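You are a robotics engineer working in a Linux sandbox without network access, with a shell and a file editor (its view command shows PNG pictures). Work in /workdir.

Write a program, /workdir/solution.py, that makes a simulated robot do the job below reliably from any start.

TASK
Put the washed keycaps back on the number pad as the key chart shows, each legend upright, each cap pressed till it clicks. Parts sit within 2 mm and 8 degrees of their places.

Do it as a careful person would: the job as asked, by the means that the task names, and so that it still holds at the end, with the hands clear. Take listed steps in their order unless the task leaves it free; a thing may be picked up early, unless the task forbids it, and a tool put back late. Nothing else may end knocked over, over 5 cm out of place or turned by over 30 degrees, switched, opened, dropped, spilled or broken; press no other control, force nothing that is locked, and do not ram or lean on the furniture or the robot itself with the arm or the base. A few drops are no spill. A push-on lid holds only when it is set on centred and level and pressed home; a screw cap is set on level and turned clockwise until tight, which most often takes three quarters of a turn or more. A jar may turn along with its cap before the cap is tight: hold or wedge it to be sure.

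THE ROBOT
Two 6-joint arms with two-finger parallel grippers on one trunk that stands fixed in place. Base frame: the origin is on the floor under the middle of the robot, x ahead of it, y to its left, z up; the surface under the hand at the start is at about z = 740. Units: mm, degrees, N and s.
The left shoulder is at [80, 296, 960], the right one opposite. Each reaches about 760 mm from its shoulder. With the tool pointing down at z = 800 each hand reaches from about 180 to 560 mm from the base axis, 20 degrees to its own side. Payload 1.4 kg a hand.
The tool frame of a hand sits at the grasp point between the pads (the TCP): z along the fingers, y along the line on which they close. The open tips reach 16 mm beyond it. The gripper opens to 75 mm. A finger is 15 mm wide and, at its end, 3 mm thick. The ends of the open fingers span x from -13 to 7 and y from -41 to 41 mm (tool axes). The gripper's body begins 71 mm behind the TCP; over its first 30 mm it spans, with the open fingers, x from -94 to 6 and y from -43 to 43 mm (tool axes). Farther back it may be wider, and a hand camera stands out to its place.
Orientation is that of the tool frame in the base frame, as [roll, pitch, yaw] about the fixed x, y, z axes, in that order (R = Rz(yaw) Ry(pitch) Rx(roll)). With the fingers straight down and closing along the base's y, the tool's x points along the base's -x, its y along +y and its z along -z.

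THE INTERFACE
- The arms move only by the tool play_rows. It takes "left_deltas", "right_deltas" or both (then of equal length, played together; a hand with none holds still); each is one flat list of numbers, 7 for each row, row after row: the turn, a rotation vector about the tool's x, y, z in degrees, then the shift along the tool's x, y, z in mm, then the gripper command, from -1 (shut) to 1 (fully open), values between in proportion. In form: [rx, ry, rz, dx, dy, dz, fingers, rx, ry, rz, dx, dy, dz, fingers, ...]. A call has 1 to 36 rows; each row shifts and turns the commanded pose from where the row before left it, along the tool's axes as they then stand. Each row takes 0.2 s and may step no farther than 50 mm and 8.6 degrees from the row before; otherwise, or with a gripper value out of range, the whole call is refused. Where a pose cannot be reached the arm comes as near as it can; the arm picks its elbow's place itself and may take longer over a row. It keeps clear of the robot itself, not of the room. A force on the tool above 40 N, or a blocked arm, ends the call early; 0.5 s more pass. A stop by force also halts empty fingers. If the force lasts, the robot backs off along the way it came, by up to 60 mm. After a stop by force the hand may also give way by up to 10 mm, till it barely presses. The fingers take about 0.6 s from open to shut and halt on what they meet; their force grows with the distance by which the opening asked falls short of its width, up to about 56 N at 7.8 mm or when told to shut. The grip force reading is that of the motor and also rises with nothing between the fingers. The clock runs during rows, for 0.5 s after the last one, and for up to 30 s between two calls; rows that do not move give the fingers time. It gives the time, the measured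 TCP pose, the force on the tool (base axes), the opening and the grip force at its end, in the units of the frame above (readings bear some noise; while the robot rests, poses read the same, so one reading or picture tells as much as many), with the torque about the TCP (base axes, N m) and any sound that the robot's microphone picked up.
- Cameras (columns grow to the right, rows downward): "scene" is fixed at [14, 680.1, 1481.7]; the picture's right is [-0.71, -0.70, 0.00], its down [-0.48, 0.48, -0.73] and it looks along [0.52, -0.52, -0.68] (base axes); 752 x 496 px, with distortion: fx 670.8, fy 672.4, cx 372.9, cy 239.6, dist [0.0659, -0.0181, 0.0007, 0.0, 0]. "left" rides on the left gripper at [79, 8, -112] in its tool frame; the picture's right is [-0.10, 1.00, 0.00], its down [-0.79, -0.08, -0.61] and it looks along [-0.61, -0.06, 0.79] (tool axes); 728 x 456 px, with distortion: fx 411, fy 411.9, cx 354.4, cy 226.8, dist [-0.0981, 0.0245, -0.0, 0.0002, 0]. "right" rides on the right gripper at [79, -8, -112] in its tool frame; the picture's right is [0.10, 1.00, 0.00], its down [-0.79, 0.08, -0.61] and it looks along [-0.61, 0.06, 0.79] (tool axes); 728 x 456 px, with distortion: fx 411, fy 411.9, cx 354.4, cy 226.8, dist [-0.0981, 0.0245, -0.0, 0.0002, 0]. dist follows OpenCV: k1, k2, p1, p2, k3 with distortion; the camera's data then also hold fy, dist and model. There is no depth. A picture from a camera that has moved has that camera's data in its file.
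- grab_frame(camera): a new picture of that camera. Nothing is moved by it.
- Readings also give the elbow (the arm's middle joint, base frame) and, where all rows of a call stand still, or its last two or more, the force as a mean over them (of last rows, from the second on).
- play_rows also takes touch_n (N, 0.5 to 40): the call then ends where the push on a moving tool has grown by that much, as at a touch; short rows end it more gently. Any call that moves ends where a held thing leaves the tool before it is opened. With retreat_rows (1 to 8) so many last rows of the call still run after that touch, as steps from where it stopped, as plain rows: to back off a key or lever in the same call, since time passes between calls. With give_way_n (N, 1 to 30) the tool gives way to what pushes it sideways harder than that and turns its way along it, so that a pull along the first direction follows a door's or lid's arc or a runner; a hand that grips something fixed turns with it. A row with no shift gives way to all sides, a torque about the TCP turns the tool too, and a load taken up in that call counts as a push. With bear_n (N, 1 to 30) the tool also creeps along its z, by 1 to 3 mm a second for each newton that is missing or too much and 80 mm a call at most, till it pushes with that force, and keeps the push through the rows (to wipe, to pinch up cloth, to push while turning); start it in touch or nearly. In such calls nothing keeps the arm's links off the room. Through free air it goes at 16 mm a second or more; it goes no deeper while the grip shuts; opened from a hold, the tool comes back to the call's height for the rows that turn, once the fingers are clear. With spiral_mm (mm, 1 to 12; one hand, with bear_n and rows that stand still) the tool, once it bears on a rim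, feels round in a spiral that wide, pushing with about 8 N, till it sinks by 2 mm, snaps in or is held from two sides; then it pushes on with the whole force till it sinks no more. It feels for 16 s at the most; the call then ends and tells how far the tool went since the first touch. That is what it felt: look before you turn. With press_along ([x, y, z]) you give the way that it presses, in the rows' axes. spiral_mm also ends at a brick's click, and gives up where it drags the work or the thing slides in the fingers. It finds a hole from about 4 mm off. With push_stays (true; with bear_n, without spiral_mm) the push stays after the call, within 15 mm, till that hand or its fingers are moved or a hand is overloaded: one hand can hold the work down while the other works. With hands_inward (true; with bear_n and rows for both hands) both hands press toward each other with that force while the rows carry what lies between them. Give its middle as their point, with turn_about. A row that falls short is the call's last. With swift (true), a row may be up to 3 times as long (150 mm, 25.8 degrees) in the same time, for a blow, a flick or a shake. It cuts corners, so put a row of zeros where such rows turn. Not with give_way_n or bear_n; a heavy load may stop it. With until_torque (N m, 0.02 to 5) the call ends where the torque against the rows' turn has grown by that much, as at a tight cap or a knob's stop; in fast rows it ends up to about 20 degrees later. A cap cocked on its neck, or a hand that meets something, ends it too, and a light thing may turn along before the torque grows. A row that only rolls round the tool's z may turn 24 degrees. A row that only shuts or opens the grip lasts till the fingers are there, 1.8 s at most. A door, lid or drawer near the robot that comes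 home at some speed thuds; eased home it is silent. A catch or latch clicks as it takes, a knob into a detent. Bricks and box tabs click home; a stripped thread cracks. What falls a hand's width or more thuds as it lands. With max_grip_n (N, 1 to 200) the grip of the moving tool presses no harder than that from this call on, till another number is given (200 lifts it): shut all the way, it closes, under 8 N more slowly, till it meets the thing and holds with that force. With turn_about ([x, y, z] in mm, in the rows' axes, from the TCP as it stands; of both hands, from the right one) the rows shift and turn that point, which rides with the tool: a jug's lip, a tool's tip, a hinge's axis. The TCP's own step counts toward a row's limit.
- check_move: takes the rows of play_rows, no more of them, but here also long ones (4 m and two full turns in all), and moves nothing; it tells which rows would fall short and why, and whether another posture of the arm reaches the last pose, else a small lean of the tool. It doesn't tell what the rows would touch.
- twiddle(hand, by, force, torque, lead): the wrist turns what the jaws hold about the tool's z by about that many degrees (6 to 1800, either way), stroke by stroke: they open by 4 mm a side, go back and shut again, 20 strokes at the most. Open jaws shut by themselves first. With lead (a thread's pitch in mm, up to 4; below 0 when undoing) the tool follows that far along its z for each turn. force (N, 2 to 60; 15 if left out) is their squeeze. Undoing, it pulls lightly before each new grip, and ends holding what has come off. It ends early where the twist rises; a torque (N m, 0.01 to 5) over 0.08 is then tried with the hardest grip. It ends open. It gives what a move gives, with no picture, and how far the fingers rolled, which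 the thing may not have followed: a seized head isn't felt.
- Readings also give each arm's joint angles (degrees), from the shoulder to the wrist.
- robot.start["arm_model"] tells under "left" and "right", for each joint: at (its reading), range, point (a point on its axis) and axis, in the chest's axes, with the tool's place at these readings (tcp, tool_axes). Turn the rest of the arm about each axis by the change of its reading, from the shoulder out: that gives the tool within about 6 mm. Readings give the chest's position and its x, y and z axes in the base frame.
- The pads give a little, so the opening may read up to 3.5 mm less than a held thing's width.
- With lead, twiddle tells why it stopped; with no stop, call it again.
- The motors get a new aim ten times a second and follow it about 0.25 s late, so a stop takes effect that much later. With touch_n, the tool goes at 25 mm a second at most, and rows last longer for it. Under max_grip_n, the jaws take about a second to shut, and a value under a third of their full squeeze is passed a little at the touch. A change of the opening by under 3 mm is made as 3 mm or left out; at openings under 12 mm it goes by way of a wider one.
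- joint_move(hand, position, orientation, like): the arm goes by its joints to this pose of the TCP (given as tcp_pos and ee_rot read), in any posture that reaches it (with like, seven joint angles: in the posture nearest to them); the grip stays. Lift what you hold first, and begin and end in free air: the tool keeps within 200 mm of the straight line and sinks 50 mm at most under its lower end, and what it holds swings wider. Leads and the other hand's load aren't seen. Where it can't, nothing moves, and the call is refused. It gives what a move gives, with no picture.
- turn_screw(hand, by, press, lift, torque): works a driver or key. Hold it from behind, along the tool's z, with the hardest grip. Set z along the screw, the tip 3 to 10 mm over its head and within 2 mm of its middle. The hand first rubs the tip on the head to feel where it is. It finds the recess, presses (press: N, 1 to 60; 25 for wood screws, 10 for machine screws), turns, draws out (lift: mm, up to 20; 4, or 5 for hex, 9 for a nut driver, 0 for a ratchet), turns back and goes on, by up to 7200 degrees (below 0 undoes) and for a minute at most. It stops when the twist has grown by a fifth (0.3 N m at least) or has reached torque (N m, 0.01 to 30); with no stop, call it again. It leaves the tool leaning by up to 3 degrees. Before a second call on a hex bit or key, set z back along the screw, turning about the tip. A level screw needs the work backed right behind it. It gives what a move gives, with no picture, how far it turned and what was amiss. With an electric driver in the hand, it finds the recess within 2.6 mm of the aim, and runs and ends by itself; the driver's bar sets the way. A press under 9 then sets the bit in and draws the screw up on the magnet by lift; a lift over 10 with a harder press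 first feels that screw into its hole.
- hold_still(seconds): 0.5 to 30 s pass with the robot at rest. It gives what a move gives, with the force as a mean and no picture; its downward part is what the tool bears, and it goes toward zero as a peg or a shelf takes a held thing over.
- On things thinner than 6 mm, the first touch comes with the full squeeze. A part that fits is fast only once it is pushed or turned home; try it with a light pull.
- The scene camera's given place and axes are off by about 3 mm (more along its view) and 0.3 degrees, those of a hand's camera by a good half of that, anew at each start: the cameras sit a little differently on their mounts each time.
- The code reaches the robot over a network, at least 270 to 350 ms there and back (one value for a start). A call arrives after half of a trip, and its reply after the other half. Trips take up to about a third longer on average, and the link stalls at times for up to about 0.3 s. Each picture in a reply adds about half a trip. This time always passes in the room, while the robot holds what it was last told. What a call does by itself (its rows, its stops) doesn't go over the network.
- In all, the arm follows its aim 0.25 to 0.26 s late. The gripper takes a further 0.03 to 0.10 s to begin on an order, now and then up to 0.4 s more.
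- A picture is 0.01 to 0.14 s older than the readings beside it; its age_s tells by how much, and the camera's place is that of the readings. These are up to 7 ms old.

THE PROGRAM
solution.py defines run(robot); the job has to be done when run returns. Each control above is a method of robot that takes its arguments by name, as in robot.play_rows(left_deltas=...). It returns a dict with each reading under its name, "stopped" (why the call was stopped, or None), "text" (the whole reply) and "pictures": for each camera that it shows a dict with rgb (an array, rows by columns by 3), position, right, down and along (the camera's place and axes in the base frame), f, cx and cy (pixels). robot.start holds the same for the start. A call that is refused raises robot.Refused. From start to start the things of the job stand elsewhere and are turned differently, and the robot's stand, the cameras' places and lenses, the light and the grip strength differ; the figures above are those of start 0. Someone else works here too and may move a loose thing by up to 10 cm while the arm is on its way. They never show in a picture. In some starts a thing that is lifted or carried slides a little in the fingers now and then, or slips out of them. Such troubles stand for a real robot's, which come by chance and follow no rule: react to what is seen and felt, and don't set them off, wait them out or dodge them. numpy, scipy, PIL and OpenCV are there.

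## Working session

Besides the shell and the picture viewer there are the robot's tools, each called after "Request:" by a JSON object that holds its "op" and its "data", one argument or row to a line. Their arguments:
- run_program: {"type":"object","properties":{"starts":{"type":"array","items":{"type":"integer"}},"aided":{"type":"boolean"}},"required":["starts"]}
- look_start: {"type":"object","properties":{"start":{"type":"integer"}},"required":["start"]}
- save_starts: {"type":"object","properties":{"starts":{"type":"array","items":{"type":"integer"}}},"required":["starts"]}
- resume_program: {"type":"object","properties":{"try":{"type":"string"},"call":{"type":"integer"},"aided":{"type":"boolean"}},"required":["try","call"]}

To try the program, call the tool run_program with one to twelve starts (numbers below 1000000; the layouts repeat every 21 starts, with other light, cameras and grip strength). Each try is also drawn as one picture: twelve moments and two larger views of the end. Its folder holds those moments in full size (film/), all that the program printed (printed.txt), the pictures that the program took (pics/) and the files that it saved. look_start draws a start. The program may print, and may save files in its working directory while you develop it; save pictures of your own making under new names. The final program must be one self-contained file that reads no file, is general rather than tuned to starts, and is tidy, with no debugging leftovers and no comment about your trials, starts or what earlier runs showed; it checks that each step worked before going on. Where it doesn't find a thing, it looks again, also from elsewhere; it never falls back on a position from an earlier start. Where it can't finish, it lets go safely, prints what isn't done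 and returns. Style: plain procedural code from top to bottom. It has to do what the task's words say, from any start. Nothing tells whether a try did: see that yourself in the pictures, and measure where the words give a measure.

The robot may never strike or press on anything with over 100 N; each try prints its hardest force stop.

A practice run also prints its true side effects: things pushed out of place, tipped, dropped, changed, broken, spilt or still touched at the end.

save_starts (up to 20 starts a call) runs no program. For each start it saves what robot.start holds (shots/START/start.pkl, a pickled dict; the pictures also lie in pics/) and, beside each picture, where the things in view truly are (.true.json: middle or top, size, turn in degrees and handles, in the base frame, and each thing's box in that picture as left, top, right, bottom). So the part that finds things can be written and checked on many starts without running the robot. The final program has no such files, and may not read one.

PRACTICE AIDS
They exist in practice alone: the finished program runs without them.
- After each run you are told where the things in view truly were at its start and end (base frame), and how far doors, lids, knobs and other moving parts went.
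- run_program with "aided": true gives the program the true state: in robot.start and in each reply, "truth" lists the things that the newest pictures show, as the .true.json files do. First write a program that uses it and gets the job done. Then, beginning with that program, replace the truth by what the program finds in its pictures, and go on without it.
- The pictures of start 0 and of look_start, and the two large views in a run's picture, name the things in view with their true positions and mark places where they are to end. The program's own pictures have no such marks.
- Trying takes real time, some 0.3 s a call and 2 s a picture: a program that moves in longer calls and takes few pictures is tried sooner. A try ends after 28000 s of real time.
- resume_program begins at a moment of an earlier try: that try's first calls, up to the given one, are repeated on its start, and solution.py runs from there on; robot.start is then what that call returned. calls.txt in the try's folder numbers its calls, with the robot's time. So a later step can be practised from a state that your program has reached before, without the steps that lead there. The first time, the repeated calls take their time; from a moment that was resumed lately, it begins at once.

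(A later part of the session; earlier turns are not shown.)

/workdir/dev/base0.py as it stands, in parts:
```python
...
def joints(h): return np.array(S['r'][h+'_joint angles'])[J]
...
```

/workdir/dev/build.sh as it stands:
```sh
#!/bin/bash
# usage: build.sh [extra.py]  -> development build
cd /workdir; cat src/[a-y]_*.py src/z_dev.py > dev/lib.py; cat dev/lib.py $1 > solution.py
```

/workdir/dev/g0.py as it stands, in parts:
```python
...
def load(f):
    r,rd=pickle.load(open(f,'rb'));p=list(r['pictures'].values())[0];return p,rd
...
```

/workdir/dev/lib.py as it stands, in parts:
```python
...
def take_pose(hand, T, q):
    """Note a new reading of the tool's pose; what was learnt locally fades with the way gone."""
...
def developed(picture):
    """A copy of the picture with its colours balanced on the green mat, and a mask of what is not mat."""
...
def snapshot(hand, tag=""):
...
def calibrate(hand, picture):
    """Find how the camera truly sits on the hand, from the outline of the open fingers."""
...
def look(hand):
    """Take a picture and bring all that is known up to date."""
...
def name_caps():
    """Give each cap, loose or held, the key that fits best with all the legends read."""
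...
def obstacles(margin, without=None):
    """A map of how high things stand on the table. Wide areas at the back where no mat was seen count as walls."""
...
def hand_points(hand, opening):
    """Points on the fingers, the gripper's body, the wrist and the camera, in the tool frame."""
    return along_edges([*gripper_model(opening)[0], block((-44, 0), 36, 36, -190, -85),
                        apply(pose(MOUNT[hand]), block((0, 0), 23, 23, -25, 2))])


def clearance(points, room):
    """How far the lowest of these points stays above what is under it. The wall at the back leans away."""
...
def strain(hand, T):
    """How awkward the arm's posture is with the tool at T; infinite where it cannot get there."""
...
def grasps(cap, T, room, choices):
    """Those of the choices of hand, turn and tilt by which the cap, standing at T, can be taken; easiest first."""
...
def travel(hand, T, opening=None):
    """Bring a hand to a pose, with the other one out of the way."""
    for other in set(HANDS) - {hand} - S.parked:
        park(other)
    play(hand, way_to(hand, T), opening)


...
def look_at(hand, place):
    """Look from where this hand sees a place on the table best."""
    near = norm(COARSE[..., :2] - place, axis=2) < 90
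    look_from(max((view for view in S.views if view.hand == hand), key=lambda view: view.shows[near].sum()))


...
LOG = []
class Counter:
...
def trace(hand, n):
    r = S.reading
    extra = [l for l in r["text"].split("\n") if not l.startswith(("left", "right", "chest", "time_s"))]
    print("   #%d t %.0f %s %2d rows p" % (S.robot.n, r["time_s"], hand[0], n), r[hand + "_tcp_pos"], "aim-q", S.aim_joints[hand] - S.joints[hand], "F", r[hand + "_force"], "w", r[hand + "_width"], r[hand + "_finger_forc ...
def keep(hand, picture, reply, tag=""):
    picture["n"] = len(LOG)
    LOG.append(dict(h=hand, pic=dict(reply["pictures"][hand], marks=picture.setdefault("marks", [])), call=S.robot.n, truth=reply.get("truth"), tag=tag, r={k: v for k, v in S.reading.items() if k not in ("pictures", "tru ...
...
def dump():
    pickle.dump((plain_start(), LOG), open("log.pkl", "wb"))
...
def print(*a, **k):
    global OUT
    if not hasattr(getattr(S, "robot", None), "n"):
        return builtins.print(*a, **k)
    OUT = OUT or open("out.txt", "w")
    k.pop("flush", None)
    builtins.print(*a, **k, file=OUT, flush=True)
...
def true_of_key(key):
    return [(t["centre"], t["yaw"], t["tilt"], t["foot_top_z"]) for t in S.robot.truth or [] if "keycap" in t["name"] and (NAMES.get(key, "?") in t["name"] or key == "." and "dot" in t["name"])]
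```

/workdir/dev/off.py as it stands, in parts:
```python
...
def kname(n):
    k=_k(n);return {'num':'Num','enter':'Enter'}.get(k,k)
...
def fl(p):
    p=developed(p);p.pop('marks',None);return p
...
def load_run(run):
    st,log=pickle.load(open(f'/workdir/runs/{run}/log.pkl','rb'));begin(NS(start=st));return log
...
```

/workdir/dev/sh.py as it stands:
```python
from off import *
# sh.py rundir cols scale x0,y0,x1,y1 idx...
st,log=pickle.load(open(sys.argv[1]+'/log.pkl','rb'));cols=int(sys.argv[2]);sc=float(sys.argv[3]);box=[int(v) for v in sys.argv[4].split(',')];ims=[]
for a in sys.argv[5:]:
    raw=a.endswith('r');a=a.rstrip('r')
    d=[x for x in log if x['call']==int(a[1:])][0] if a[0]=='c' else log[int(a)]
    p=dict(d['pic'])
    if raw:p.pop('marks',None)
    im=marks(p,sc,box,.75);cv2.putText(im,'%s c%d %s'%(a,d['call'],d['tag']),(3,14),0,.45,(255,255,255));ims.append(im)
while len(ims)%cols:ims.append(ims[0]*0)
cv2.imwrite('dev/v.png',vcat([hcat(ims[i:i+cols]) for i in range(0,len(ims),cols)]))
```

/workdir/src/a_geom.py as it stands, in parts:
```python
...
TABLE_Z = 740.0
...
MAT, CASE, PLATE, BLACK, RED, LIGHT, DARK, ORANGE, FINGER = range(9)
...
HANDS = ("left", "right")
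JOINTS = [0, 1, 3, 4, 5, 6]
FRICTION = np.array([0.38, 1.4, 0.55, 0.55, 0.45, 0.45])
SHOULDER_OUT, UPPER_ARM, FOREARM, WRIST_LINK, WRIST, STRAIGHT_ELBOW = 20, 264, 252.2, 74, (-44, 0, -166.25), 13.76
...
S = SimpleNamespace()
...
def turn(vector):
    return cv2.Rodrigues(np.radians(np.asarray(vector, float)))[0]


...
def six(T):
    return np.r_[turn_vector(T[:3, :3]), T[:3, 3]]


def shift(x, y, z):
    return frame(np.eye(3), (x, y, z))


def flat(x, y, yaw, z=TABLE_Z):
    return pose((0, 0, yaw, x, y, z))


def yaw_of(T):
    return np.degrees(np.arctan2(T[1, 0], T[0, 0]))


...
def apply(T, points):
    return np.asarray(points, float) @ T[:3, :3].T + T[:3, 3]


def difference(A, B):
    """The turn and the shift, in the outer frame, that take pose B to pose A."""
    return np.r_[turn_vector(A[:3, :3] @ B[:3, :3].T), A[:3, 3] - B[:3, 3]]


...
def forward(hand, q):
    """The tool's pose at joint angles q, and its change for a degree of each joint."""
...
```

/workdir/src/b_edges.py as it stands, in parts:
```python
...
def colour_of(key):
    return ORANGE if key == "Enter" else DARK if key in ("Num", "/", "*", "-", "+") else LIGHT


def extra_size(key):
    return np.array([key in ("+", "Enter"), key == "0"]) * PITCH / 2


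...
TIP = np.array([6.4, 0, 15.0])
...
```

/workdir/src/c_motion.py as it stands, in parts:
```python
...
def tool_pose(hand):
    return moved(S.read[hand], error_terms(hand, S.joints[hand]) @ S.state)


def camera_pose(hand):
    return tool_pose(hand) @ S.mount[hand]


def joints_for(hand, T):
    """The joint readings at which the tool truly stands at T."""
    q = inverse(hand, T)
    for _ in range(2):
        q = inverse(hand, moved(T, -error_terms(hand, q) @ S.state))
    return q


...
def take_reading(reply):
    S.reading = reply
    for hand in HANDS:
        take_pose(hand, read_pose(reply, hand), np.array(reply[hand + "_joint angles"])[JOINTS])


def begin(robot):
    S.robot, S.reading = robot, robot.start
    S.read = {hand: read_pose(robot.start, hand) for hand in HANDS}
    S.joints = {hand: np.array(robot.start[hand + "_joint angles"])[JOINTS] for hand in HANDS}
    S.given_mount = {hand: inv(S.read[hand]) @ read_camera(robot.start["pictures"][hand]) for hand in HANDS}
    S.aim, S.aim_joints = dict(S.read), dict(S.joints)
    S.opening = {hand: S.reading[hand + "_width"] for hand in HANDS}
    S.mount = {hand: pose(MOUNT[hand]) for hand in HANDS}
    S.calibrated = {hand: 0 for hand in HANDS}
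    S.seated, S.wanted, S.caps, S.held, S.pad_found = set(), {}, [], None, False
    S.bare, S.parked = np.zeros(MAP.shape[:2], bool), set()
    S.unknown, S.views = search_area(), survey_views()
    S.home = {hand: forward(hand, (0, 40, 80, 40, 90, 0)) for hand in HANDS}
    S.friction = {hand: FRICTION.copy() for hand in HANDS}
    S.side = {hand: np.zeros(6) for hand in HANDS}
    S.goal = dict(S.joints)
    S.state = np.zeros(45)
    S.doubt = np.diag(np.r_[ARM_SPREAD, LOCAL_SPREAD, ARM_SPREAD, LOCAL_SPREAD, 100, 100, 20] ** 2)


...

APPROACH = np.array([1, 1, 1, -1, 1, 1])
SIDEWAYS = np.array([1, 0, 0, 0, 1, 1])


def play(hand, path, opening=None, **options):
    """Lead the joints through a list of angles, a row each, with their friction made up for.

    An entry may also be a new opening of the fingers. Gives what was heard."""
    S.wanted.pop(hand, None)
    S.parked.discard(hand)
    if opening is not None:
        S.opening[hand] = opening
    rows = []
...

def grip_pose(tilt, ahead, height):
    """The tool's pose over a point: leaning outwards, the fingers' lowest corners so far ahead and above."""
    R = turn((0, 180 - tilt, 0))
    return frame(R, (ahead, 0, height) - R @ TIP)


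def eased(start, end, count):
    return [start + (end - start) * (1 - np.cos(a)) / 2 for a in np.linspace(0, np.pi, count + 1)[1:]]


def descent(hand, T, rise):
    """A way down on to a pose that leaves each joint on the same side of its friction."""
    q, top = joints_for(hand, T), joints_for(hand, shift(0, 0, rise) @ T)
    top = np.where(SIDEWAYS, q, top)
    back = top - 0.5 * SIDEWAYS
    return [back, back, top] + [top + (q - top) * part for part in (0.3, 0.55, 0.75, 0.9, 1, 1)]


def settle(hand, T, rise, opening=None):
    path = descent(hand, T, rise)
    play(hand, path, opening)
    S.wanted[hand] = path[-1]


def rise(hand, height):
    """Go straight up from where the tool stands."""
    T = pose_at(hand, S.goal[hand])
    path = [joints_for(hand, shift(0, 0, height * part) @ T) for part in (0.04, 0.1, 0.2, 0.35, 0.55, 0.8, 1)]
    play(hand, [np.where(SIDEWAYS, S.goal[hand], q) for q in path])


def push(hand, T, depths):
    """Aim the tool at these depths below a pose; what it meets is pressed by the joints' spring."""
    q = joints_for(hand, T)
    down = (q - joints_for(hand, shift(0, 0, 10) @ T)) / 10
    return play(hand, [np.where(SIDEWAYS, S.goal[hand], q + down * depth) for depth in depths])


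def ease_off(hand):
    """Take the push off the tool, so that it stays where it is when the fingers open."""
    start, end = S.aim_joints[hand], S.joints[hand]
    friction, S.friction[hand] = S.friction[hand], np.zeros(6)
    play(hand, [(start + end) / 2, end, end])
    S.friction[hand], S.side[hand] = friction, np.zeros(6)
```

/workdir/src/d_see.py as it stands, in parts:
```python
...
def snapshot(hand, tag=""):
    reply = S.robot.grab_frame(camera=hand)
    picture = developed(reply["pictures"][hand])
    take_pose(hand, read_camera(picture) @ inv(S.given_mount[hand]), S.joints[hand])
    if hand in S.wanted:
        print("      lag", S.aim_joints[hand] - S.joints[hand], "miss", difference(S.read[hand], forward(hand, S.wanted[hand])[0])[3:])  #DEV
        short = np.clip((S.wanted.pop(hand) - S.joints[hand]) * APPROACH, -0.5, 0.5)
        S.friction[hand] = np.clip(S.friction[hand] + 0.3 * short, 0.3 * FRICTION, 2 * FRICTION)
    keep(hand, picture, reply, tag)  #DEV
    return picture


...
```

View /workdir/dev/v2.png

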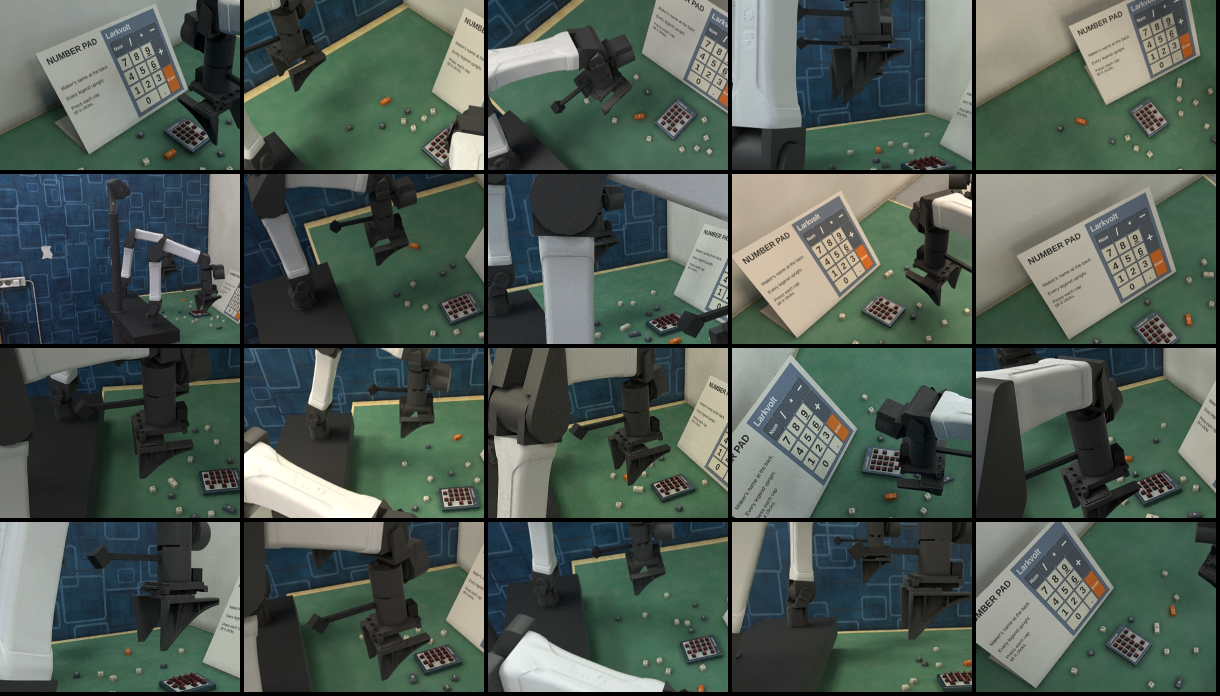

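```bash
cd /workdir && rm -f dev/v.png; python3 dev/sh.py runs/016_start1 3 2 250,170,460,370 c60r c66r c68r c72r c74r c77r 2>&1 | tail -1; sed -n 48,86p runs/016_start1/out.txt | cut -c1-200
```

```text
CAP - time 106 [([539.0, 288.0, 746.0], 176.0, 0, [740.0, 752.0])]
  hover - left 270 28 cost 1.8 [543.18 291.88] yaw -5
   #44 t 113 l 27 rows p [537.6, 294.9, 795.0] aim-q [ 0.35  1.39 -0.92 -0.38 -0.78 -0.55] F [-8.5, -0.7, 1.5] w 35.0 0.1 
      pad 0.51 98 shown 0.8 [-0.36 -1.89  0.41  4.46  9.86  2.23]
      search 0.75 140 [  0.04  -0.47   0.14 526.39 101.2  740.18]
   #46 t 118 l  9 rows p [536.2, 288.5, 763.6] aim-q [ 0.22  1.23  0.13 -0.99  0.39  0.35] F [-5.1, -0.6, 0.9] w 35.0 0.0 
      lag [ 0.33  1.45 -0.42 -0.64  0.31  0.38] miss [-5.88 -0.43 -3.57]
      pad 0.60 75 shown 0.6 [-2.34 -1.85  1.15  2.9   0.22 -1.14]
  at cap [ 2.44 -5.48  4.45] [-0.14 -0.07  0.4 ]
   #48 t 121 l 10 rows p [539.9, 291.4, 766.1] aim-q [ 0.29  1.28  0.37 -0.54  0.26  0.31] F [0.1, 1.0, 3.2] w 35.0 0.1 
      lag [ 0.44  1.5  -0.13 -0.29  0.21  0.46] miss [-1.61  1.05 -1.68]
      pad 0.54 66 shown 0.6 [-1.83 -0.99  1.29  3.12  2.05 -2.21]
  at cap [-0.85 -1.93  7.15] [ 1.08 -0.02  0.84]
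   #50 t 125 l 10 rows p [540.6, 290.7, 768.1] aim-q [ 0.22  1.29  0.73 -0.97  0.21  0.29] F [-2.6, 0.6, 2.4] w 35.0 0.0 
      lag [ 0.35  1.5   0.16 -0.65  0.14  0.33] miss [-1.1   0.19 -0.03]
      pad 0.58 108 shown 0.7 [-2.95  0.63  1.65  1.95 -0.29 -3.16]
  at cap [-0.42 -1.19  9.32] [ 0.09  0.29 -2.14]
   #52 t 127 l  2 rows p [540.1, 290.5, 765.6] aim-q [ 0.19  1.19  0.31 -0.51  0.15  0.24] F [-1.8, 0.8, 2.2] w 19.0 0.0 
   #53 t 130 l  7 rows p [537.0, 289.5, 794.5] aim-q [ 0.13 -1.64 -0.6   0.43  0.23  0.18] F [1.8, -0.9, -3.2] w 15.7 21.2 
      held 0.91 48 [-0.02 -3.67  0.41 -0.07  0.04  2.34] tip [0.45 0.38 5.96]
      pad 0.72 88 shown 0.4 [0.53 0.77 0.58 3.58 8.91 2.25]
   #55 t 137 l 25 rows p [555.8, 64.8, 818.9] aim-q [ 0.25  1.47  0.51 -0.92  0.74  0.69] F [-0.6, 1.4, 2.1] w 15.7 20.8 
      held 0.81 43 [-0.66 -0.28 -0.52 -0.4  -0.09  0.17] tip [0.04 0.48 5.8 ]
      pad 0.87 827 shown 0.6 [-0.21 -0.32  0.15  0.88  0.01  0.27]
   #57 t 140 l  9 rows p [554.8, 65.9, 803.4] aim-q [ 0.2   1.31  0.38 -1.28  0.52  0.4 ] F [-3.8, 2.4, 2.5] w 15.7 20.3 
      lag [ 0.16  1.3   0.29 -1.28  0.44  0.36] miss [-3.8  -0.98 -2.11]
      held 0.52 27 [ 0.23  7.37  1.22 -0.75 -0.27 -2.47] tip [-0.25  0.78  8.3 ]
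      pad 0.88 990 shown 0.6 [-0.06 -0.11  0.03 -0.45  0.33  0.17]
  set down - left [420.  90.] yaw -20
   #59 t 145 l 14 rows p [415.7, 88.3, 789.5] aim-q [ 0.28  1.15  0.01 -0.68 -0.61 -0.47] F [1.1, 0.2, 2.8] w 15.7 21.3 
      held 0.40 21 [ 2.   -1.18  0.09 -1.59 -0.15 -2.15] tip [1.79 0.9  7.88]
      pad 0.82 375 shown 0.5 [-0.19 -0.21 -0.1  -2.36 -0.44  1.34]
   #61 t 149 l  9 rows p [415.6, 87.4, 771.7] aim-q [ 0.36  1.11  0.61 -1.15  0.29  0.66] F [0.7, 1.0, 3.5] w 15.7 20.9 
   #62 t 151 l  6 rows p [418.2, 85.8, 765.6] aim-q [ 0.33  2.25  0.85 -1.79  0.23  0.59] F [-0.3, 1.5, 8.5] w 15.7 20.4 
   #63 t 153 l  3 rows p [418.6, 85.7, 767.0] aim-q [ 0.01  0.21  0.04 -0.15 -0.01  0.02] F [-0.7, 0.7, 2.1] w 15.7 20.5 
   #64 t 155 l  3 rows p [418.6, 85.6, 767.0] aim-q [-0.    0.2   0.05 -0.16 -0.01  0.  ] F [-0.1, 0.1, -0.3] w 33.6 0.0 
   #65 t 157 l  7 rows p [416.9, 87.8, 797.3] aim-q [ 0.17 -1.09 -0.93  1.14  0.07  0.15] F [-1.5, 0.0, -3.9] w 33.6 0.1 
      pad 0.82 417 shown 0.5 [ 0.   -0.23  0.21  0.71  1.07  1.66]
checkpoint 66
```

View /workdir/dev/v.png

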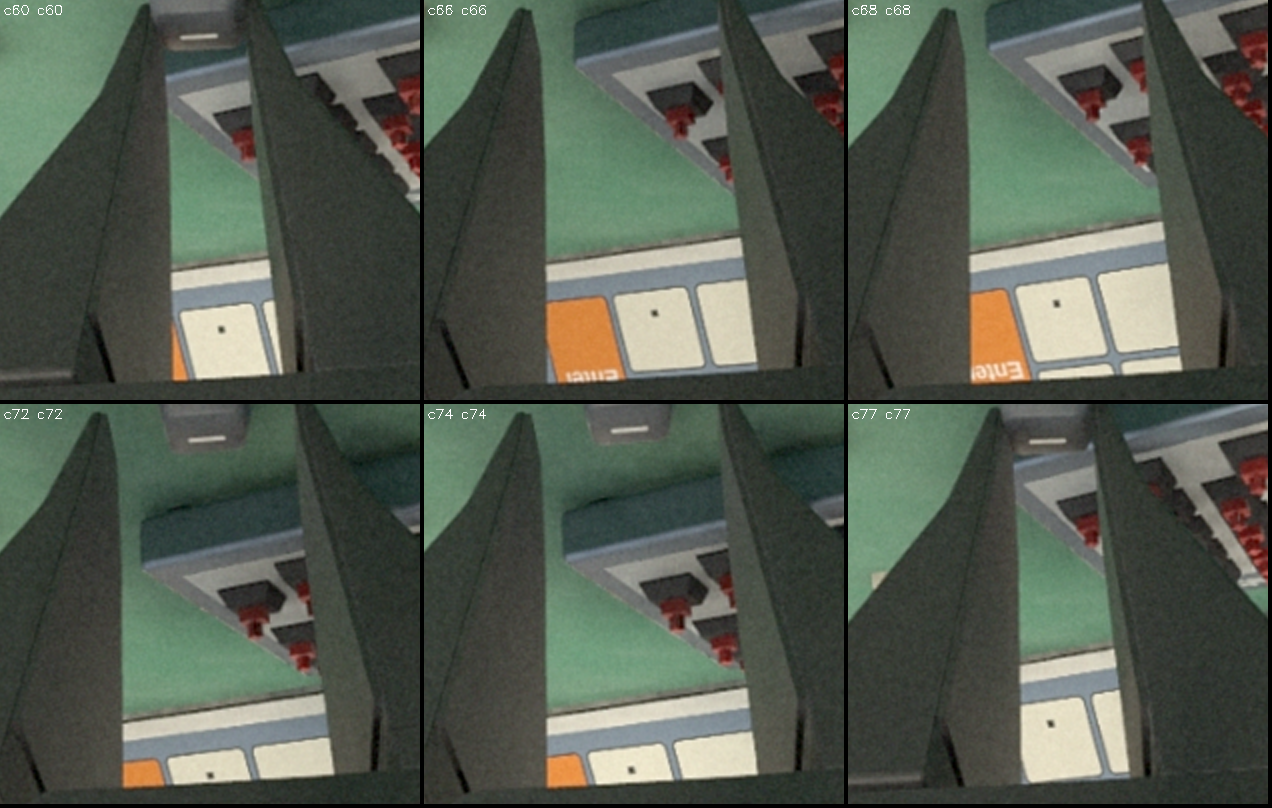

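```bash
cd /workdir && python3 - <<'E'
import re
s=open('src/c_motion.py').read()
i=s.index('def play(hand, path'); j=s.index('def grip_pose')
s=s[:i]+'''def send(hand, aims, **options):
    """Aim the joints at a list of angles, a row each; an entry may also be a new opening. Gives what was heard."""
    S.parked.discard(hand)
    rows = []
    for aim in aims:
        if np.ndim(aim) == 0:
            S.opening[hand], aim = aim, S.aim_joints[hand]
        step = six(inv(S.aim[hand]) @ forward(hand, aim)[0])
        parts = int(max(norm(step[:3]) / 7.5, norm(step[3:]) / 40)) + 1
        for between in np.linspace(S.aim_joints[hand], aim, parts + 1)[1:]:
            T = forward(hand, between)[0]
            rows.append([*six(inv(S.aim[hand]) @ T), min(S.opening[hand] / 37.5 - 1, 1)])
            S.aim[hand] = T
        S.aim_joints[hand] = aim
    heard = ""
    for first in range(0, len(rows), 36):
        take_reading(S.robot.play_rows(**{hand + "_deltas": np.ravel(rows[first:first + 36]).tolist()}, **options))
        heard += " ".join(line for line in S.reading["text"].splitlines() if line.startswith("heard"))
        if S.reading["stopped"]:
            S.aim[hand], S.aim_joints[hand], S.goal[hand] = S.read[hand], S.joints[hand], S.joints[hand]
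            S.side[hand] = np.zeros(6)
            break
    trace(hand, len(rows))  #DEV
    return heard


def play(hand, path, opening=None, slack=False):
    """Lead the joints through a list of angles with their friction made up for, and leave them slack if asked."""
    if opening is not None:
        S.opening[hand] = opening
    aims = []
    for q in path:
        S.side[hand] = np.clip(S.side[hand] + (q - S.goal[hand]) / 0.1, -1, 1)
        aims.append(q + S.side[hand] * FRICTION)
        S.goal[hand] = q
    if slack:
        aims.append(S.goal[hand])
        S.side[hand] = np.zeros(6)
    return send(hand, aims)


'''+s[j:]
s=s.replace('''    S.friction = {hand: FRICTION.copy() for hand in HANDS}\n''','').replace("S.seated, S.wanted, S.caps, S.held, S.pad_found = set(), {}, [], None, False","S.seated, S.caps, S.held, S.pad_found = set(), [], None, False")
s=s.replace('''    path = descent(hand, T, rise)
    play(hand, path, opening)
    S.wanted[hand] = path[-1]
''','''    play(hand, descent(hand, T, rise), opening, slack=True)
''')
i=s.index('def ease_off')
s=s[:i]+'''def ease_off(hand):
    """Take the push off the tool, so that it stays where it is when the fingers open."""
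    start, end = S.aim_joints[hand], S.joints[hand]
    S.goal[hand], S.side[hand] = end, np.zeros(6)
    send(hand, [(start + end) / 2, end, end])


'''
open('src/c_motion.py','w').write(s)
s=open('src/d_see.py').read()
i=s.index('    if hand in S.wanted'); j=s.index('    keep(hand, picture')
open('src/d_see.py','w').write(s[:i]+s[j:])
E
cat > dev/x5.py <<'E'
def run(robot):
    begin(Counter(robot)); rng=np.random.default_rng(int(robot.start["left_tcp_pos"][0]*10)); D=[]; hand="left"
    for x,y in ((520,110),(430,260),(560,330)):
        T=flat(x,y,np.degrees(np.arctan2(y-300,x-60))*0.3)@grip_pose(28,0,90)
        q=joints_for(hand,T); play(hand,eased(S.goal[hand],q,20),30)
        for k in range(6):
            Tk=shift(*rng.uniform(-4,4,3))@T
            settle(hand,Tk,12); a=S.joints[hand]-S.goal[hand]
            take_reading(S.robot.hold_still(seconds=2)); b=S.joints[hand]-S.goal[hand]
            D.append(("settle",a,b))
            for i in range(8):
                q0=S.joints[hand].copy(); dq=rng.uniform(0.05,0.7,6)*rng.choice([-1,1],6)*(rng.random(6)<0.7); dq[[0,2]]*=(rng.random()<0.3); dq[1]*=0.6
                f=rng.choice([0.6,0.8,1.0,1.2]); n=rng.choice([2,4])
                S.goal[hand]=q0+dq
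                send(hand,[q0+dq+np.sign(dq)*f*FRICTION]*n+[q0+dq])
                a=S.joints[hand]-q0; b=a
                if i%4==3: take_reading(S.robot.hold_still(seconds=2)); b=S.joints[hand]-q0
                D.append(("kick",dq,f,n,a,b,i%4==3))
    pickle.dump(D,open("D.pkl","wb"))
E
bash dev/build.sh dev/x5.py
```

```text
(no output)
```

Request:
{"op": "run_program", "data": {
  "starts": [1,3],
  "aided": true
}}

```text
start 1: the program ran to its end; ended at 476 s after 219 calls; force stops 0; side effects: none; picture: runs/018_start1/film.png
truly, at the start (base frame, mm): num lock keycap middle [363.0, 133.0, 746.0], turned -89.0 degrees; slash keycap middle [438.0, 302.0, 746.0], turned -154.0 degrees; star keycap middle [357.0, 375.0, 746.0], turned 168.0 degrees; minus keycap middle [539.0, 288.0, 746.0], turned 176.0 degrees; digit seven keycap middle [336.0, 74.0, 746.0], turned 74.0 degrees; digit eight keycap middle [558.0, 226.0, 746.0], turned -171.0 degrees; digit nine keycap middle [594.0, -207.0, 746.0], turned -140.0 degrees; plus keycap middle [454.0, -62.0, 746.0], turned -145.0 degrees; digit four keycap middle [600.0, 226.0, 746.0], turned 144.0 degrees; digit five keycap middle [639.0, -176.0, 746.0], turned 5.0 degrees; digit six keycap middle [501.0, 267.0, 746.0], turned -131.0 degrees; digit one keycap middle [505.0, 223.0, 746.0], turned 155.0 degrees; digit two keycap middle [549.0, -28.0, 746.0], turned -17.0 degrees; digit three keycap middle [441.0, 10.0, 746.0], turned -59.0 degrees; enter keycap middle [514.0, 376.0, 746.0], turned -97.0 degrees; digit zero keycap middle [523.0, -145.0, 746.0], turned 168.0 degrees
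truly, at the end (base frame, mm): num lock keycap middle [363.0, 133.0, 746.0], turned -89.0 degrees; slash keycap middle [438.0, 302.0, 746.0], turned -154.0 degrees; star keycap middle [357.0, 375.0, 746.0], turned 168.0 degrees; minus keycap middle [539.0, 288.0, 746.0], turned 176.0 degrees; digit seven keycap middle [336.0, 74.0, 746.0], turned 74.0 degrees; digit eight keycap middle [558.0, 226.0, 746.0], turned -171.0 degrees; digit nine keycap middle [594.0, -207.0, 746.0], turned -140.0 degrees; plus keycap middle [454.0, -62.0, 746.0], turned -145.0 degrees; digit four keycap middle [600.0, 226.0, 746.0], turned 144.0 degrees; digit five keycap middle [639.0, -176.0, 746.0], turned 5.0 degrees; digit six keycap middle [501.0, 267.0, 746.0], turned -131.0 degrees; digit one keycap middle [505.0, 223.0, 746.0], turned 155.0 degrees; digit two keycap middle [549.0, -28.0, 746.0], turned -17.0 degrees; digit three keycap middle [441.0, 10.0, 746.0], turned -59.0 degrees; enter keycap middle [514.0, 376.0, 746.0], turned -97.0 degrees; digit zero keycap middle [523.0, -145.0, 746.0], turned 168.0 degrees

start 3: the program ran to its end; ended at 463 s after 219 calls; force stops 0; side effects: none; picture: runs/018_start3/film.png
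truly, at the start (base frame, mm): num lock keycap middle [429.0, 182.0, 746.0], turned -167.0 degrees; slash keycap middle [435.0, 132.0, 746.0], turned -103.0 degrees; star keycap middle [298.0, 193.0, 746.0], turned 87.0 degrees; minus keycap middle [413.0, -57.0, 746.0], turned 49.0 degrees; digit seven keycap middle [579.0, -160.0, 746.0], turned -26.0 degrees; digit eight keycap middle [391.0, 293.0, 746.0], turned -167.0 degrees; digit nine keycap middle [388.0, 112.0, 746.0], turned -131.0 degrees; plus keycap middle [612.0, -52.0, 746.0], turned -164.0 degrees; digit four keycap middle [581.0, 267.0, 746.0], turned 112.0 degrees; digit five keycap middle [323.0, -33.0, 746.0], turned -84.0 degrees; digit six keycap middle [713.0, 331.0, 746.0], turned -90.0 degrees; digit one keycap middle [544.0, 307.0, 746.0], turned -90.0 degrees; digit two keycap middle [565.0, -72.0, 746.0], turned -18.0 degrees; digit three keycap middle [561.0, 195.0, 746.0], turned 53.0 degrees; enter keycap middle [477.0, 269.0, 746.0], turned -22.0 degrees; digit zero keycap middle [355.0, -139.0, 746.0], turned 115.0 degrees
truly, at the end (base frame, mm): num lock keycap middle [429.0, 182.0, 746.0], turned -167.0 degrees; slash keycap middle [435.0, 132.0, 746.0], turned -103.0 degrees; star keycap middle [298.0, 193.0, 746.0], turned 87.0 degrees; minus keycap middle [413.0, -57.0, 746.0], turned 49.0 degrees; digit seven keycap middle [579.0, -160.0, 746.0], turned -26.0 degrees; digit eight keycap middle [391.0, 293.0, 746.0], turned -167.0 degrees; digit nine keycap middle [388.0, 112.0, 746.0], turned -131.0 degrees; plus keycap middle [612.0, -52.0, 746.0], turned -164.0 degrees; digit four keycap middle [581.0, 267.0, 746.0], turned 112.0 degrees; digit five keycap middle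 [323.0, -33.0, 746.0], turned -84.0 degrees; digit six keycap middle [713.0, 331.0, 746.0], turned -90.0 degrees; digit one keycap middle [544.0, 307.0, 746.0], turned -90.0 degrees; digit two keycap middle [565.0, -72.0, 746.0], turned -18.0 degrees; digit three keycap middle [561.0, 195.0, 746.0], turned 53.0 degrees; enter keycap middle [477.0, 269.0, 746.0], turned -22.0 degrees; digit zero keycap middle [355.0, -139.0, 746.0], turned 115.0 degrees
```

```bash
cd /workdir && cat > dev/q2.py <<'E'
from off import *
import matplotlib
E
cat > dev/q2.py <<'E'
from off import *
for r in sys.argv[1:]:
    D=pickle.load(open(f'runs/{r}/D.pkl','rb'))
    A=np.array([d[1] for d in D if d[0]=='settle']);B=np.array([d[2] for d in D if d[0]=='settle'])
    print(r,'settle miss',A.mean(0),A.std(0),'drift',(B-A).mean(0),(B-A).std(0))
    K=[d for d in D if d[0]=='kick']
    dr=np.array([d[5]-d[4] for d in K if d[6]]);print(' kick drift',dr.mean(0),dr.std(0))
    for j in range(6):
        s=''
        z=np.array([d[4][j] for d in K if d[1][j]==0]);s+=' idle %.2f±%.2f |'%(z.mean(),z.std())
        for f in (.6,.8,1.,1.2):
            for sg in (1,-1):
                e=np.array([(d[4][j]-d[1][j])*sg for d in K if d[2]==f and d[1][j]*sg>0])
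                s+=' %5.2f±%.2f'%(e.mean(),e.std()) if len(e)>1 else '     -     '
            s+=' |'
        print(' j',j+1,s)
E
python3 dev/q2.py 018_start1 018_start3
```

```text
018_start1 settle miss [-0.09 -0.1   0.18  0.2  -0.25 -0.03] [0.11 0.18 0.34 0.3  0.15 0.13] drift [-0.   -0.01  0.   -0.01  0.    0.  ] [0.01 0.02 0.03 0.04 0.02 0.02]
 kick drift [-0.   -0.    0.02  0.   -0.01 -0.01] [0.02 0.03 0.09 0.07 0.04 0.03]
 j 1  idle -0.02±0.06 | -0.19±0.12 -0.19±0.06 | -0.10±0.06 -0.06±0.05 | -0.04±0.08 -0.04±0.13 | -0.15±0.15  0.06±0.10 |
 j 2  idle 0.00±0.04 | -0.20±0.09 -0.17±0.10 | -0.13±0.13 -0.19±0.10 |  0.04±0.17 -0.16±0.07 |  0.24±0.36  0.12±0.27 |
 j 3  idle 0.07±0.16 |  0.10±0.28 -0.37±0.14 |  0.35±0.26 -0.32±0.19 |  0.28±0.16     -      |  0.39±0.29 -0.19±0.26 |
 j 4  idle -0.00±0.07 | -0.36±0.15 -0.19±0.17 | -0.33±0.16 -0.03±0.20 | -0.28±0.21 -0.16±0.19 | -0.26±0.15  0.09±0.18 |
 j 5  idle -0.02±0.07 | -0.31±0.15 -0.30±0.15 | -0.26±0.16 -0.22±0.12 | -0.25±0.09 -0.12±0.08 | -0.22±0.12 -0.12±0.10 |
 j 6  idle -0.01±0.05 | -0.23±0.07 -0.16±0.14 | -0.14±0.11 -0.14±0.12 | -0.07±0.11 -0.06±0.10 | -0.03±0.08  0.08±0.14 |
018_start3 settle miss [-0.1   0.05  0.11  0.23 -0.24 -0.32] [0.08 0.2  0.18 0.16 0.17 0.16] drift [ 0.01 -0.   -0.01  0.01  0.01  0.01] [0.02 0.01 0.03 0.03 0.03 0.02]
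 kick drift [ 0.   -0.    0.02 -0.01  0.   -0.  ] [0.02 0.03 0.06 0.07 0.03 0.03]
 j 1  idle -0.02±0.06 | -0.20±0.10  0.04±0.02 |     -       0.01±0.09 |     -      -0.01±0.10 | -0.15±0.00  0.15±0.12 |
 j 2  idle -0.00±0.05 | -0.15±0.10 -0.25±0.10 | -0.17±0.13 -0.16±0.13 |  0.04±0.24 -0.12±0.11 |  0.57±0.07  0.12±0.29 |
 j 3  idle 0.03±0.11 | -0.01±0.18 -0.39±0.22 |  0.06±0.29 -0.32±0.01 |  0.07±0.24 -0.29±0.03 |  0.17±0.09 -0.31±0.24 |
 j 4  idle 0.00±0.08 | -0.38±0.11 -0.32±0.17 | -0.18±0.15 -0.17±0.17 | -0.17±0.19 -0.00±0.10 | -0.15±0.16 -0.00±0.18 |
 j 5  idle -0.01±0.07 | -0.37±0.15 -0.21±0.14 | -0.26±0.17 -0.15±0.15 | -0.20±0.12 -0.05±0.13 | -0.25±0.11 -0.10±0.15 |
 j 6  idle -0.01±0.05 | -0.42±0.09 -0.21±0.12 | -0.32±0.11 -0.23±0.12 | -0.30±0.10 -0.12±0.08 | -0.24±0.12 -0.02±0.13 |
```

```bash
cd /workdir && python3 - <<'E'
s=open('src/a_geom.py').read()
s=s.replace("FRICTION = np.array([0.38, 1.4, 0.55, 0.55, 0.45, 0.45])","FRICTION = np.array([0.46, 1.4, 0.5, 0.7, 0.64, 0.6])")
open('src/a_geom.py','w').write(s)
s=open('src/c_motion.py').read()
i=s.index('def descent'); j=s.index('def rise')
s=s[:i]+'''def settle(hand, T, rise, opening=None):
    """Come down on to a pose, each joint always from the same side of its friction."""
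    q, top = joints_for(hand, T), joints_for(hand, shift(0, 0, rise) @ T)
    top = np.where(SIDEWAYS, q, top)
    back = top - 0.5 * SIDEWAYS
    play(hand, [back, back] + [top + (q - top) * part for part in (0, 0.3, 0.55, 0.75, 0.9, 1, 1)], opening, slack=True)
    miss = np.clip(S.read[hand][:3, 3] - forward(hand, q)[0][:3, 3], -4, 4)
    print("      miss", miss, S.joints[hand] - q)  #DEV
    S.aim[hand] = shift(*0.2 * miss) @ S.aim[hand]


def nudge(hand, T, tolerance):
    """Kick single joints till the tool is within a tolerance of a pose: ahead, aside and in height."""
    scale = np.kron(np.eye(2), turn((0, 0, -yaw_of(T)))) / np.r_[3, 3, 2, tolerance][:, None]
    kick, step = np.full(6, 0.9), np.zeros(6)
    for _ in range(7):
        error = scale @ difference(T @ shift(*TIP), tool_pose(hand) @ shift(*TIP))
        print("      nudge", error)  #DEV
        if abs(error).max() < 1:
            break
        q, J = S.joints[hand], scale @ forward(hand, S.joints[hand])[1]
        last, step = step, np.linalg.solve(J.T @ J + np.diag(NIMBLE ** -2.0), J.T @ error)
        step[abs(step) < 0.08] = 0
        kick = np.where(step * last > 0.5 * last ** 2, kick + 0.12, 0.9)
        S.goal[hand], S.side[hand] = q + step, np.zeros(6)
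        send(hand, [q + step + np.sign(step) * kick * FRICTION] * 3 + [q + step])


'''+s[j:]
s=s.replace("APPROACH = np.array([1, 1, 1, -1, 1, 1])\n","NIMBLE = np.array([0.1, 0.25, 0.02, 1, 1, 3])\n")
open('src/c_motion.py','w').write(s)
E
cat > dev/x6.py <<'E'
def run(robot):
    try:
        begin(Counter(robot))
        for hand in HANDS:
            calibrate(hand, developed(robot.start["pictures"][hand]))
        look_at("left", (480, 100)); look_at("left", (480, 330)); name_caps()
        hand = "left"; R = []
        for colour in (LIGHT, DARK):
            opts = []
            for cap in S.caps:
                if cap.distance < 450 and colour_of(cap.kind) == colour and not extra_size(cap.kind).any() and cap.T[1, 3] > 230:
                    opts += [(g.cost, g, cap) for g in grasps(cap, cap.T, obstacles(4, cap), {(hand, t, 28): 0 for t in (0, 90, 180, 270)})]
            _, g, cap = min(opts, key=lambda o: o[0])
            print("CAP", cap.key, cap.T[:2, 3])
            travel(hand, shift(0, 0, 32) @ cap.T @ g.grip, 35); look(hand)
            for h in (5, 7, 8, 9, 10, 11, 12, 13):
                want = flat(0, 0, g.turned, 0) @ grip_pose(28, 0, h); along = flat(0, 0, -g.turned, 0)
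                settle(hand, cap.T @ want, 14); dz = 0
                for attempt in range(3):
                    nudge(hand, shift(0, 0, dz) @ cap.T @ want, (1.5, 1.5, 0.6))
                    look(hand)
                    grip = inv(cap.seen) @ inv(S.mount[hand]); tip = apply(along @ grip, TIP)
                    dz = (camera_pose(hand) @ cap.seen)[2, 3] - TABLE_Z
                    print("  at cap", h, tip, "dz %.2f" % dz)
                    if abs(tip[2] - h) < 0.8 and abs(tip[0]) < 2: break
                z0 = apply(S.read[hand], TIP)
                send(hand, [0], max_grip_n=25); w0 = S.reading[hand + "_width"]
                send(hand, [0]); w1 = S.reading[hand + "_width"]; z1 = apply(S.read[hand], TIP)
                a = len(LOG); snapshot(hand, "closed")
                T = tool_pose(hand); rise(hand, 25); snapshot(hand, "lifted"); w2 = S.reading[hand + "_width"]
                print("RES", cap.key, "h", h, "tip", tip, "z0 %.1f" % z0[2], "moved", z1 - z0, "w", w0, w1, w2, S.reading[hand + "_finger_force"], "pic", a, true_of_key(cap.key))
                R.append((cap.kind, h, a, grip, tip, w2))
                settle(hand, shift(0, 0, 5) @ T, 12); push(hand, T, (-3, 0, 2, 4, 4) if w2 > 9 else (-3,))
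                ease_off(hand); send(hand, [35, 35]); rise(hand, 25); look(hand)
        pickle.dump(R, open("R.pkl", "wb"))
    finally:
        dump()
E
bash dev/build.sh dev/x6.py
```

```text
(no output)
```

Request:
{"op": "run_program", "data": {
  "starts": [1],
  "aided": true
}}

```text
start 1: the program crashed; ended at 16 s after 5 calls; force stops 0; side effects: none; picture: runs/019_start1/film.png
truly, at the start (base frame, mm): num lock keycap middle [363.0, 133.0, 746.0], turned -89.0 degrees; slash keycap middle [438.0, 302.0, 746.0], turned -154.0 degrees; star keycap middle [357.0, 375.0, 746.0], turned 168.0 degrees; minus keycap middle [539.0, 288.0, 746.0], turned 176.0 degrees; digit seven keycap middle [336.0, 74.0, 746.0], turned 74.0 degrees; digit eight keycap middle [558.0, 226.0, 746.0], turned -171.0 degrees; digit nine keycap middle [594.0, -207.0, 746.0], turned -140.0 degrees; plus keycap middle [454.0, -62.0, 746.0], turned -145.0 degrees; digit four keycap middle [600.0, 226.0, 746.0], turned 144.0 degrees; digit five keycap middle [639.0, -176.0, 746.0], turned 5.0 degrees; digit six keycap middle [501.0, 267.0, 746.0], turned -131.0 degrees; digit one keycap middle [505.0, 223.0, 746.0], turned 155.0 degrees; digit two keycap middle [549.0, -28.0, 746.0], turned -17.0 degrees; digit three keycap middle [441.0, 10.0, 746.0], turned -59.0 degrees; enter keycap middle [514.0, 376.0, 746.0], turned -97.0 degrees; digit zero keycap middle [523.0, -145.0, 746.0], turned 168.0 degrees
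truly, at the end (base frame, mm): num lock keycap middle [363.0, 133.0, 746.0], turned -89.0 degrees; slash keycap middle [438.0, 302.0, 746.0], turned -154.0 degrees; star keycap middle [357.0, 375.0, 746.0], turned 168.0 degrees; minus keycap middle [539.0, 288.0, 746.0], turned 176.0 degrees; digit seven keycap middle [336.0, 74.0, 746.0], turned 74.0 degrees; digit eight keycap middle [558.0, 226.0, 746.0], turned -171.0 degrees; digit nine keycap middle [594.0, -207.0, 746.0], turned -140.0 degrees; plus keycap middle [454.0, -62.0, 746.0], turned -145.0 degrees; digit four keycap middle [600.0, 226.0, 746.0], turned 144.0 degrees; digit five keycap middle [639.0, -176.0, 746.0], turned 5.0 degrees; digit six keycap middle [501.0, 267.0, 746.0], turned -131.0 degrees; digit one keycap middle [505.0, 223.0, 746.0], turned 155.0 degrees; digit two keycap middle [549.0, -28.0, 746.0], turned -17.0 degrees; digit three keycap middle [441.0, 10.0, 746.0], turned -59.0 degrees; enter keycap middle [514.0, 376.0, 746.0], turned -97.0 degrees; digit zero keycap middle [523.0, -145.0, 746.0], turned 168.0 degrees
Traceback (most recent call last):
  File "solution.py", line 1419, in run
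    _, g, cap = min(opts, key=lambda o: o[0])
                ~~~^^^^^^^^^^^^^^^^^^^^^^^^^^
ValueError: min() iterable argument is empty
```

```bash
cd /workdir && cat dev/p1.py; cat runs/019_start1/out.txt | cut -c1-200;  rm -f dev/v.png; python3 dev/sh.py runs/019_start1 2 0.8 0,0,728,456 0 1
```

```text
from off import *
import lib
# replay survey pictures through look()
for run in sys.argv[1:]:
    log=load_run(run);th={}
    for d in log:
        for t in d['truth']:
            if 'keycap' in t['name']:th[kname(t['name'])]=t
    lib.print=lambda *a,**k:None
    t0=time.time()
    for d in log:
        if d['tag']!='survey':continue
        h=d['h'];S.reading=d['r']
        def snap(h,d=d):
            take_pose(h,d['read'],d['q']);return fl(d['pic'])
        lib.snapshot=snap;look(h)
    name_caps();print(run,len(th),len(S.caps),time.time()-t0,S.state[PAD_STATE])
    for c in S.caps:
        k=min(th,key=lambda k:norm(th[k]['centre'][:2]-c.T[:2,3]))
        t0=time.time();g=best_grasp(c) if c.key else None
        print('  ',k,c.key,c.kind,'d %.0f'%c.distance,c.T[:2,3]-th[k]['centre'][:2],c.key and ['%.0f'%wrap(yaw_of(c.T)+t-th[k]['yaw']-90) for t in upright_turns(c)],c.key and is_sure(c),g and (g.hand,g.turned,g.tilt,round(g.cost,1)),'%.1fs'%(time.time()-t0))
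    H,W=obstacles(4);im=np.dstack([S.bare*80,np.clip(H*6,0,255),W*200]).astype('u1')[::-1,::-1];cv2.imwrite('dev/m%s.png'%run[-2:],im)
cv2.imwrite('dev/v.png',hcat([cv2.imread('dev/m%s.png'%r[-2:]) for r in sys.argv[1:]]))
   #1 t 5 r 20 rows p [295.1, -466.7, 957.3] aim-q [-0.42 -1.14  0.83 -0.68  0.14 -0.66] F [5.9, -3.1, 1.9] w 75.0 0.1 
   #2 t 10 l 20 rows p [428.5, 131.9, 868.8] aim-q [ 0.25  1.59 -1.1   0.61  0.08  0.48] F [-10.2, 5.7, -1.0] w 75.0 0.0 
      search 0.87 648 [ -3.9   -0.53   0.06 519.08  86.14 742.6 ]
   #4 t 15 l 12 rows p [461.8, 359.4, 866.8] aim-q [-0.11 -1.21 -0.17 -0.37 -0.63 -0.33] F [3.7, 1.3, -1.6] w 75.0 0.1 
```

View /workdir/dev/v.png

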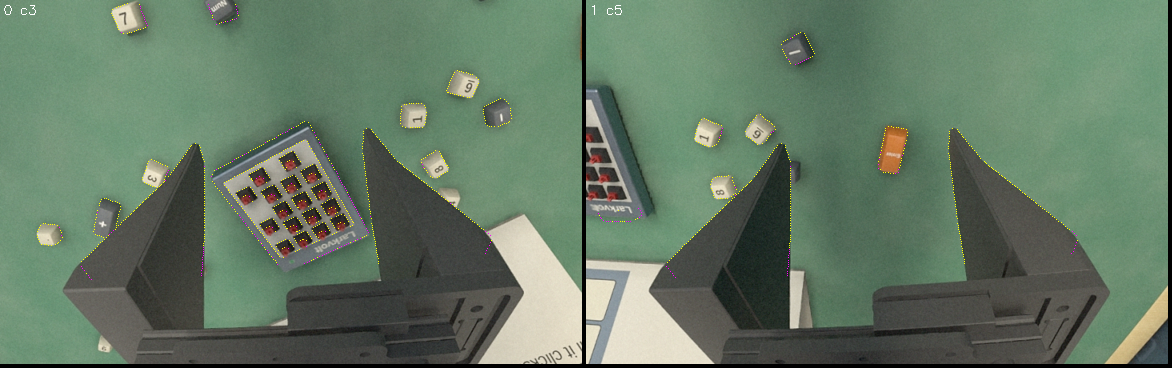

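```bash
cd /workdir && cat >> dev/off.py <<'E'
import lib
def replay(d):
    h=d['h'];S.reading=d['r'];S.opening[h]=d['r'][h+'_width']
    def snap(h,tag=''):
        take_pose(h,d['read'],d['q']);return fl(d['pic'])
    lib.snapshot=snap;return look(h)
def quiet():lib.print=lambda *a,**k:None
def all_truth(log):
    th={}
    for d in log:
        for t in d['truth'] or []:
            if 'keycap' in t['name']:th.setdefault(kname(t['name']),t)
    return th
E
cat > dev/q3.py <<'E'
from off import *
log=load_run('019_start1');quiet()
for d in log:replay(d)
name_caps()
for c in S.caps:
    print(c.key,c.kind,c.T[:2,3],'%.0f'%yaw_of(c.T),'%.0f'%c.distance,[(t,'%.1f'%strain('left',c.T@flat(0,0,t,0)@grip_pose(28,0,9)),'%.0f'%clearance(apply(c.T@flat(0,0,t,0)@grip_pose(28,0,9),hand_points('left',35)),obstacles(4,c))) for t in (0,90,180,270)])
E
python3 dev/q3.py
```

```text
7 1 [331.35  69.63] 74 573 [(0, 'inf', '9'), (90, 'inf', '9'), (180, '1.1', '9'), (270, '0.1', '9')]
6 1 [502.72 272.18] 49 285 [(0, '0.5', '9'), (90, 'inf', '6'), (180, 'inf', '9'), (270, '0.4', '-1')]
- - [534.34 283.71] -3 326 [(0, '0.0', '9'), (90, '1.3', '2'), (180, 'inf', '-1000'), (270, '1.7', '-1')]
1 1 [507.22 227.47] 65 303 [(0, '1.0', '9'), (90, 'inf', '-1000'), (180, 'inf', '9'), (270, '0.1', '9')]
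8 1 [553.11 221.6 ] 8 318 [(0, '0.0', '9'), (90, 'inf', '9'), (180, 'inf', '-1000'), (270, '1.2', '9')]
9 1 [436.7    5.75] 32 605 [(0, '0.9', '9'), (90, 'inf', '9'), (180, 'inf', '9'), (270, '0.2', '9')]
Num + [449.71 -66.14] 125 650 [(0, 'inf', '9'), (90, 'inf', '9'), (180, '0.1', '9'), (270, '1.7', '9')]
. 1 [ 434.39 -131.13] 51 393 [(0, 'inf', '9'), (90, 'inf', '9'), (180, 'inf', '9'), (270, '0.0', '9')]
/ - [439.49 306.76] 26 258 [(0, '0.1', '9'), (90, 'inf', '9'), (180, 'inf', '9'), (270, '1.1', '9')]
Enter Enter [513.72 380.57] 173 271 [(0, 'inf', '-1000'), (90, 'inf', '9'), (180, '0.1', '9'), (270, '1.0', '9')]
```

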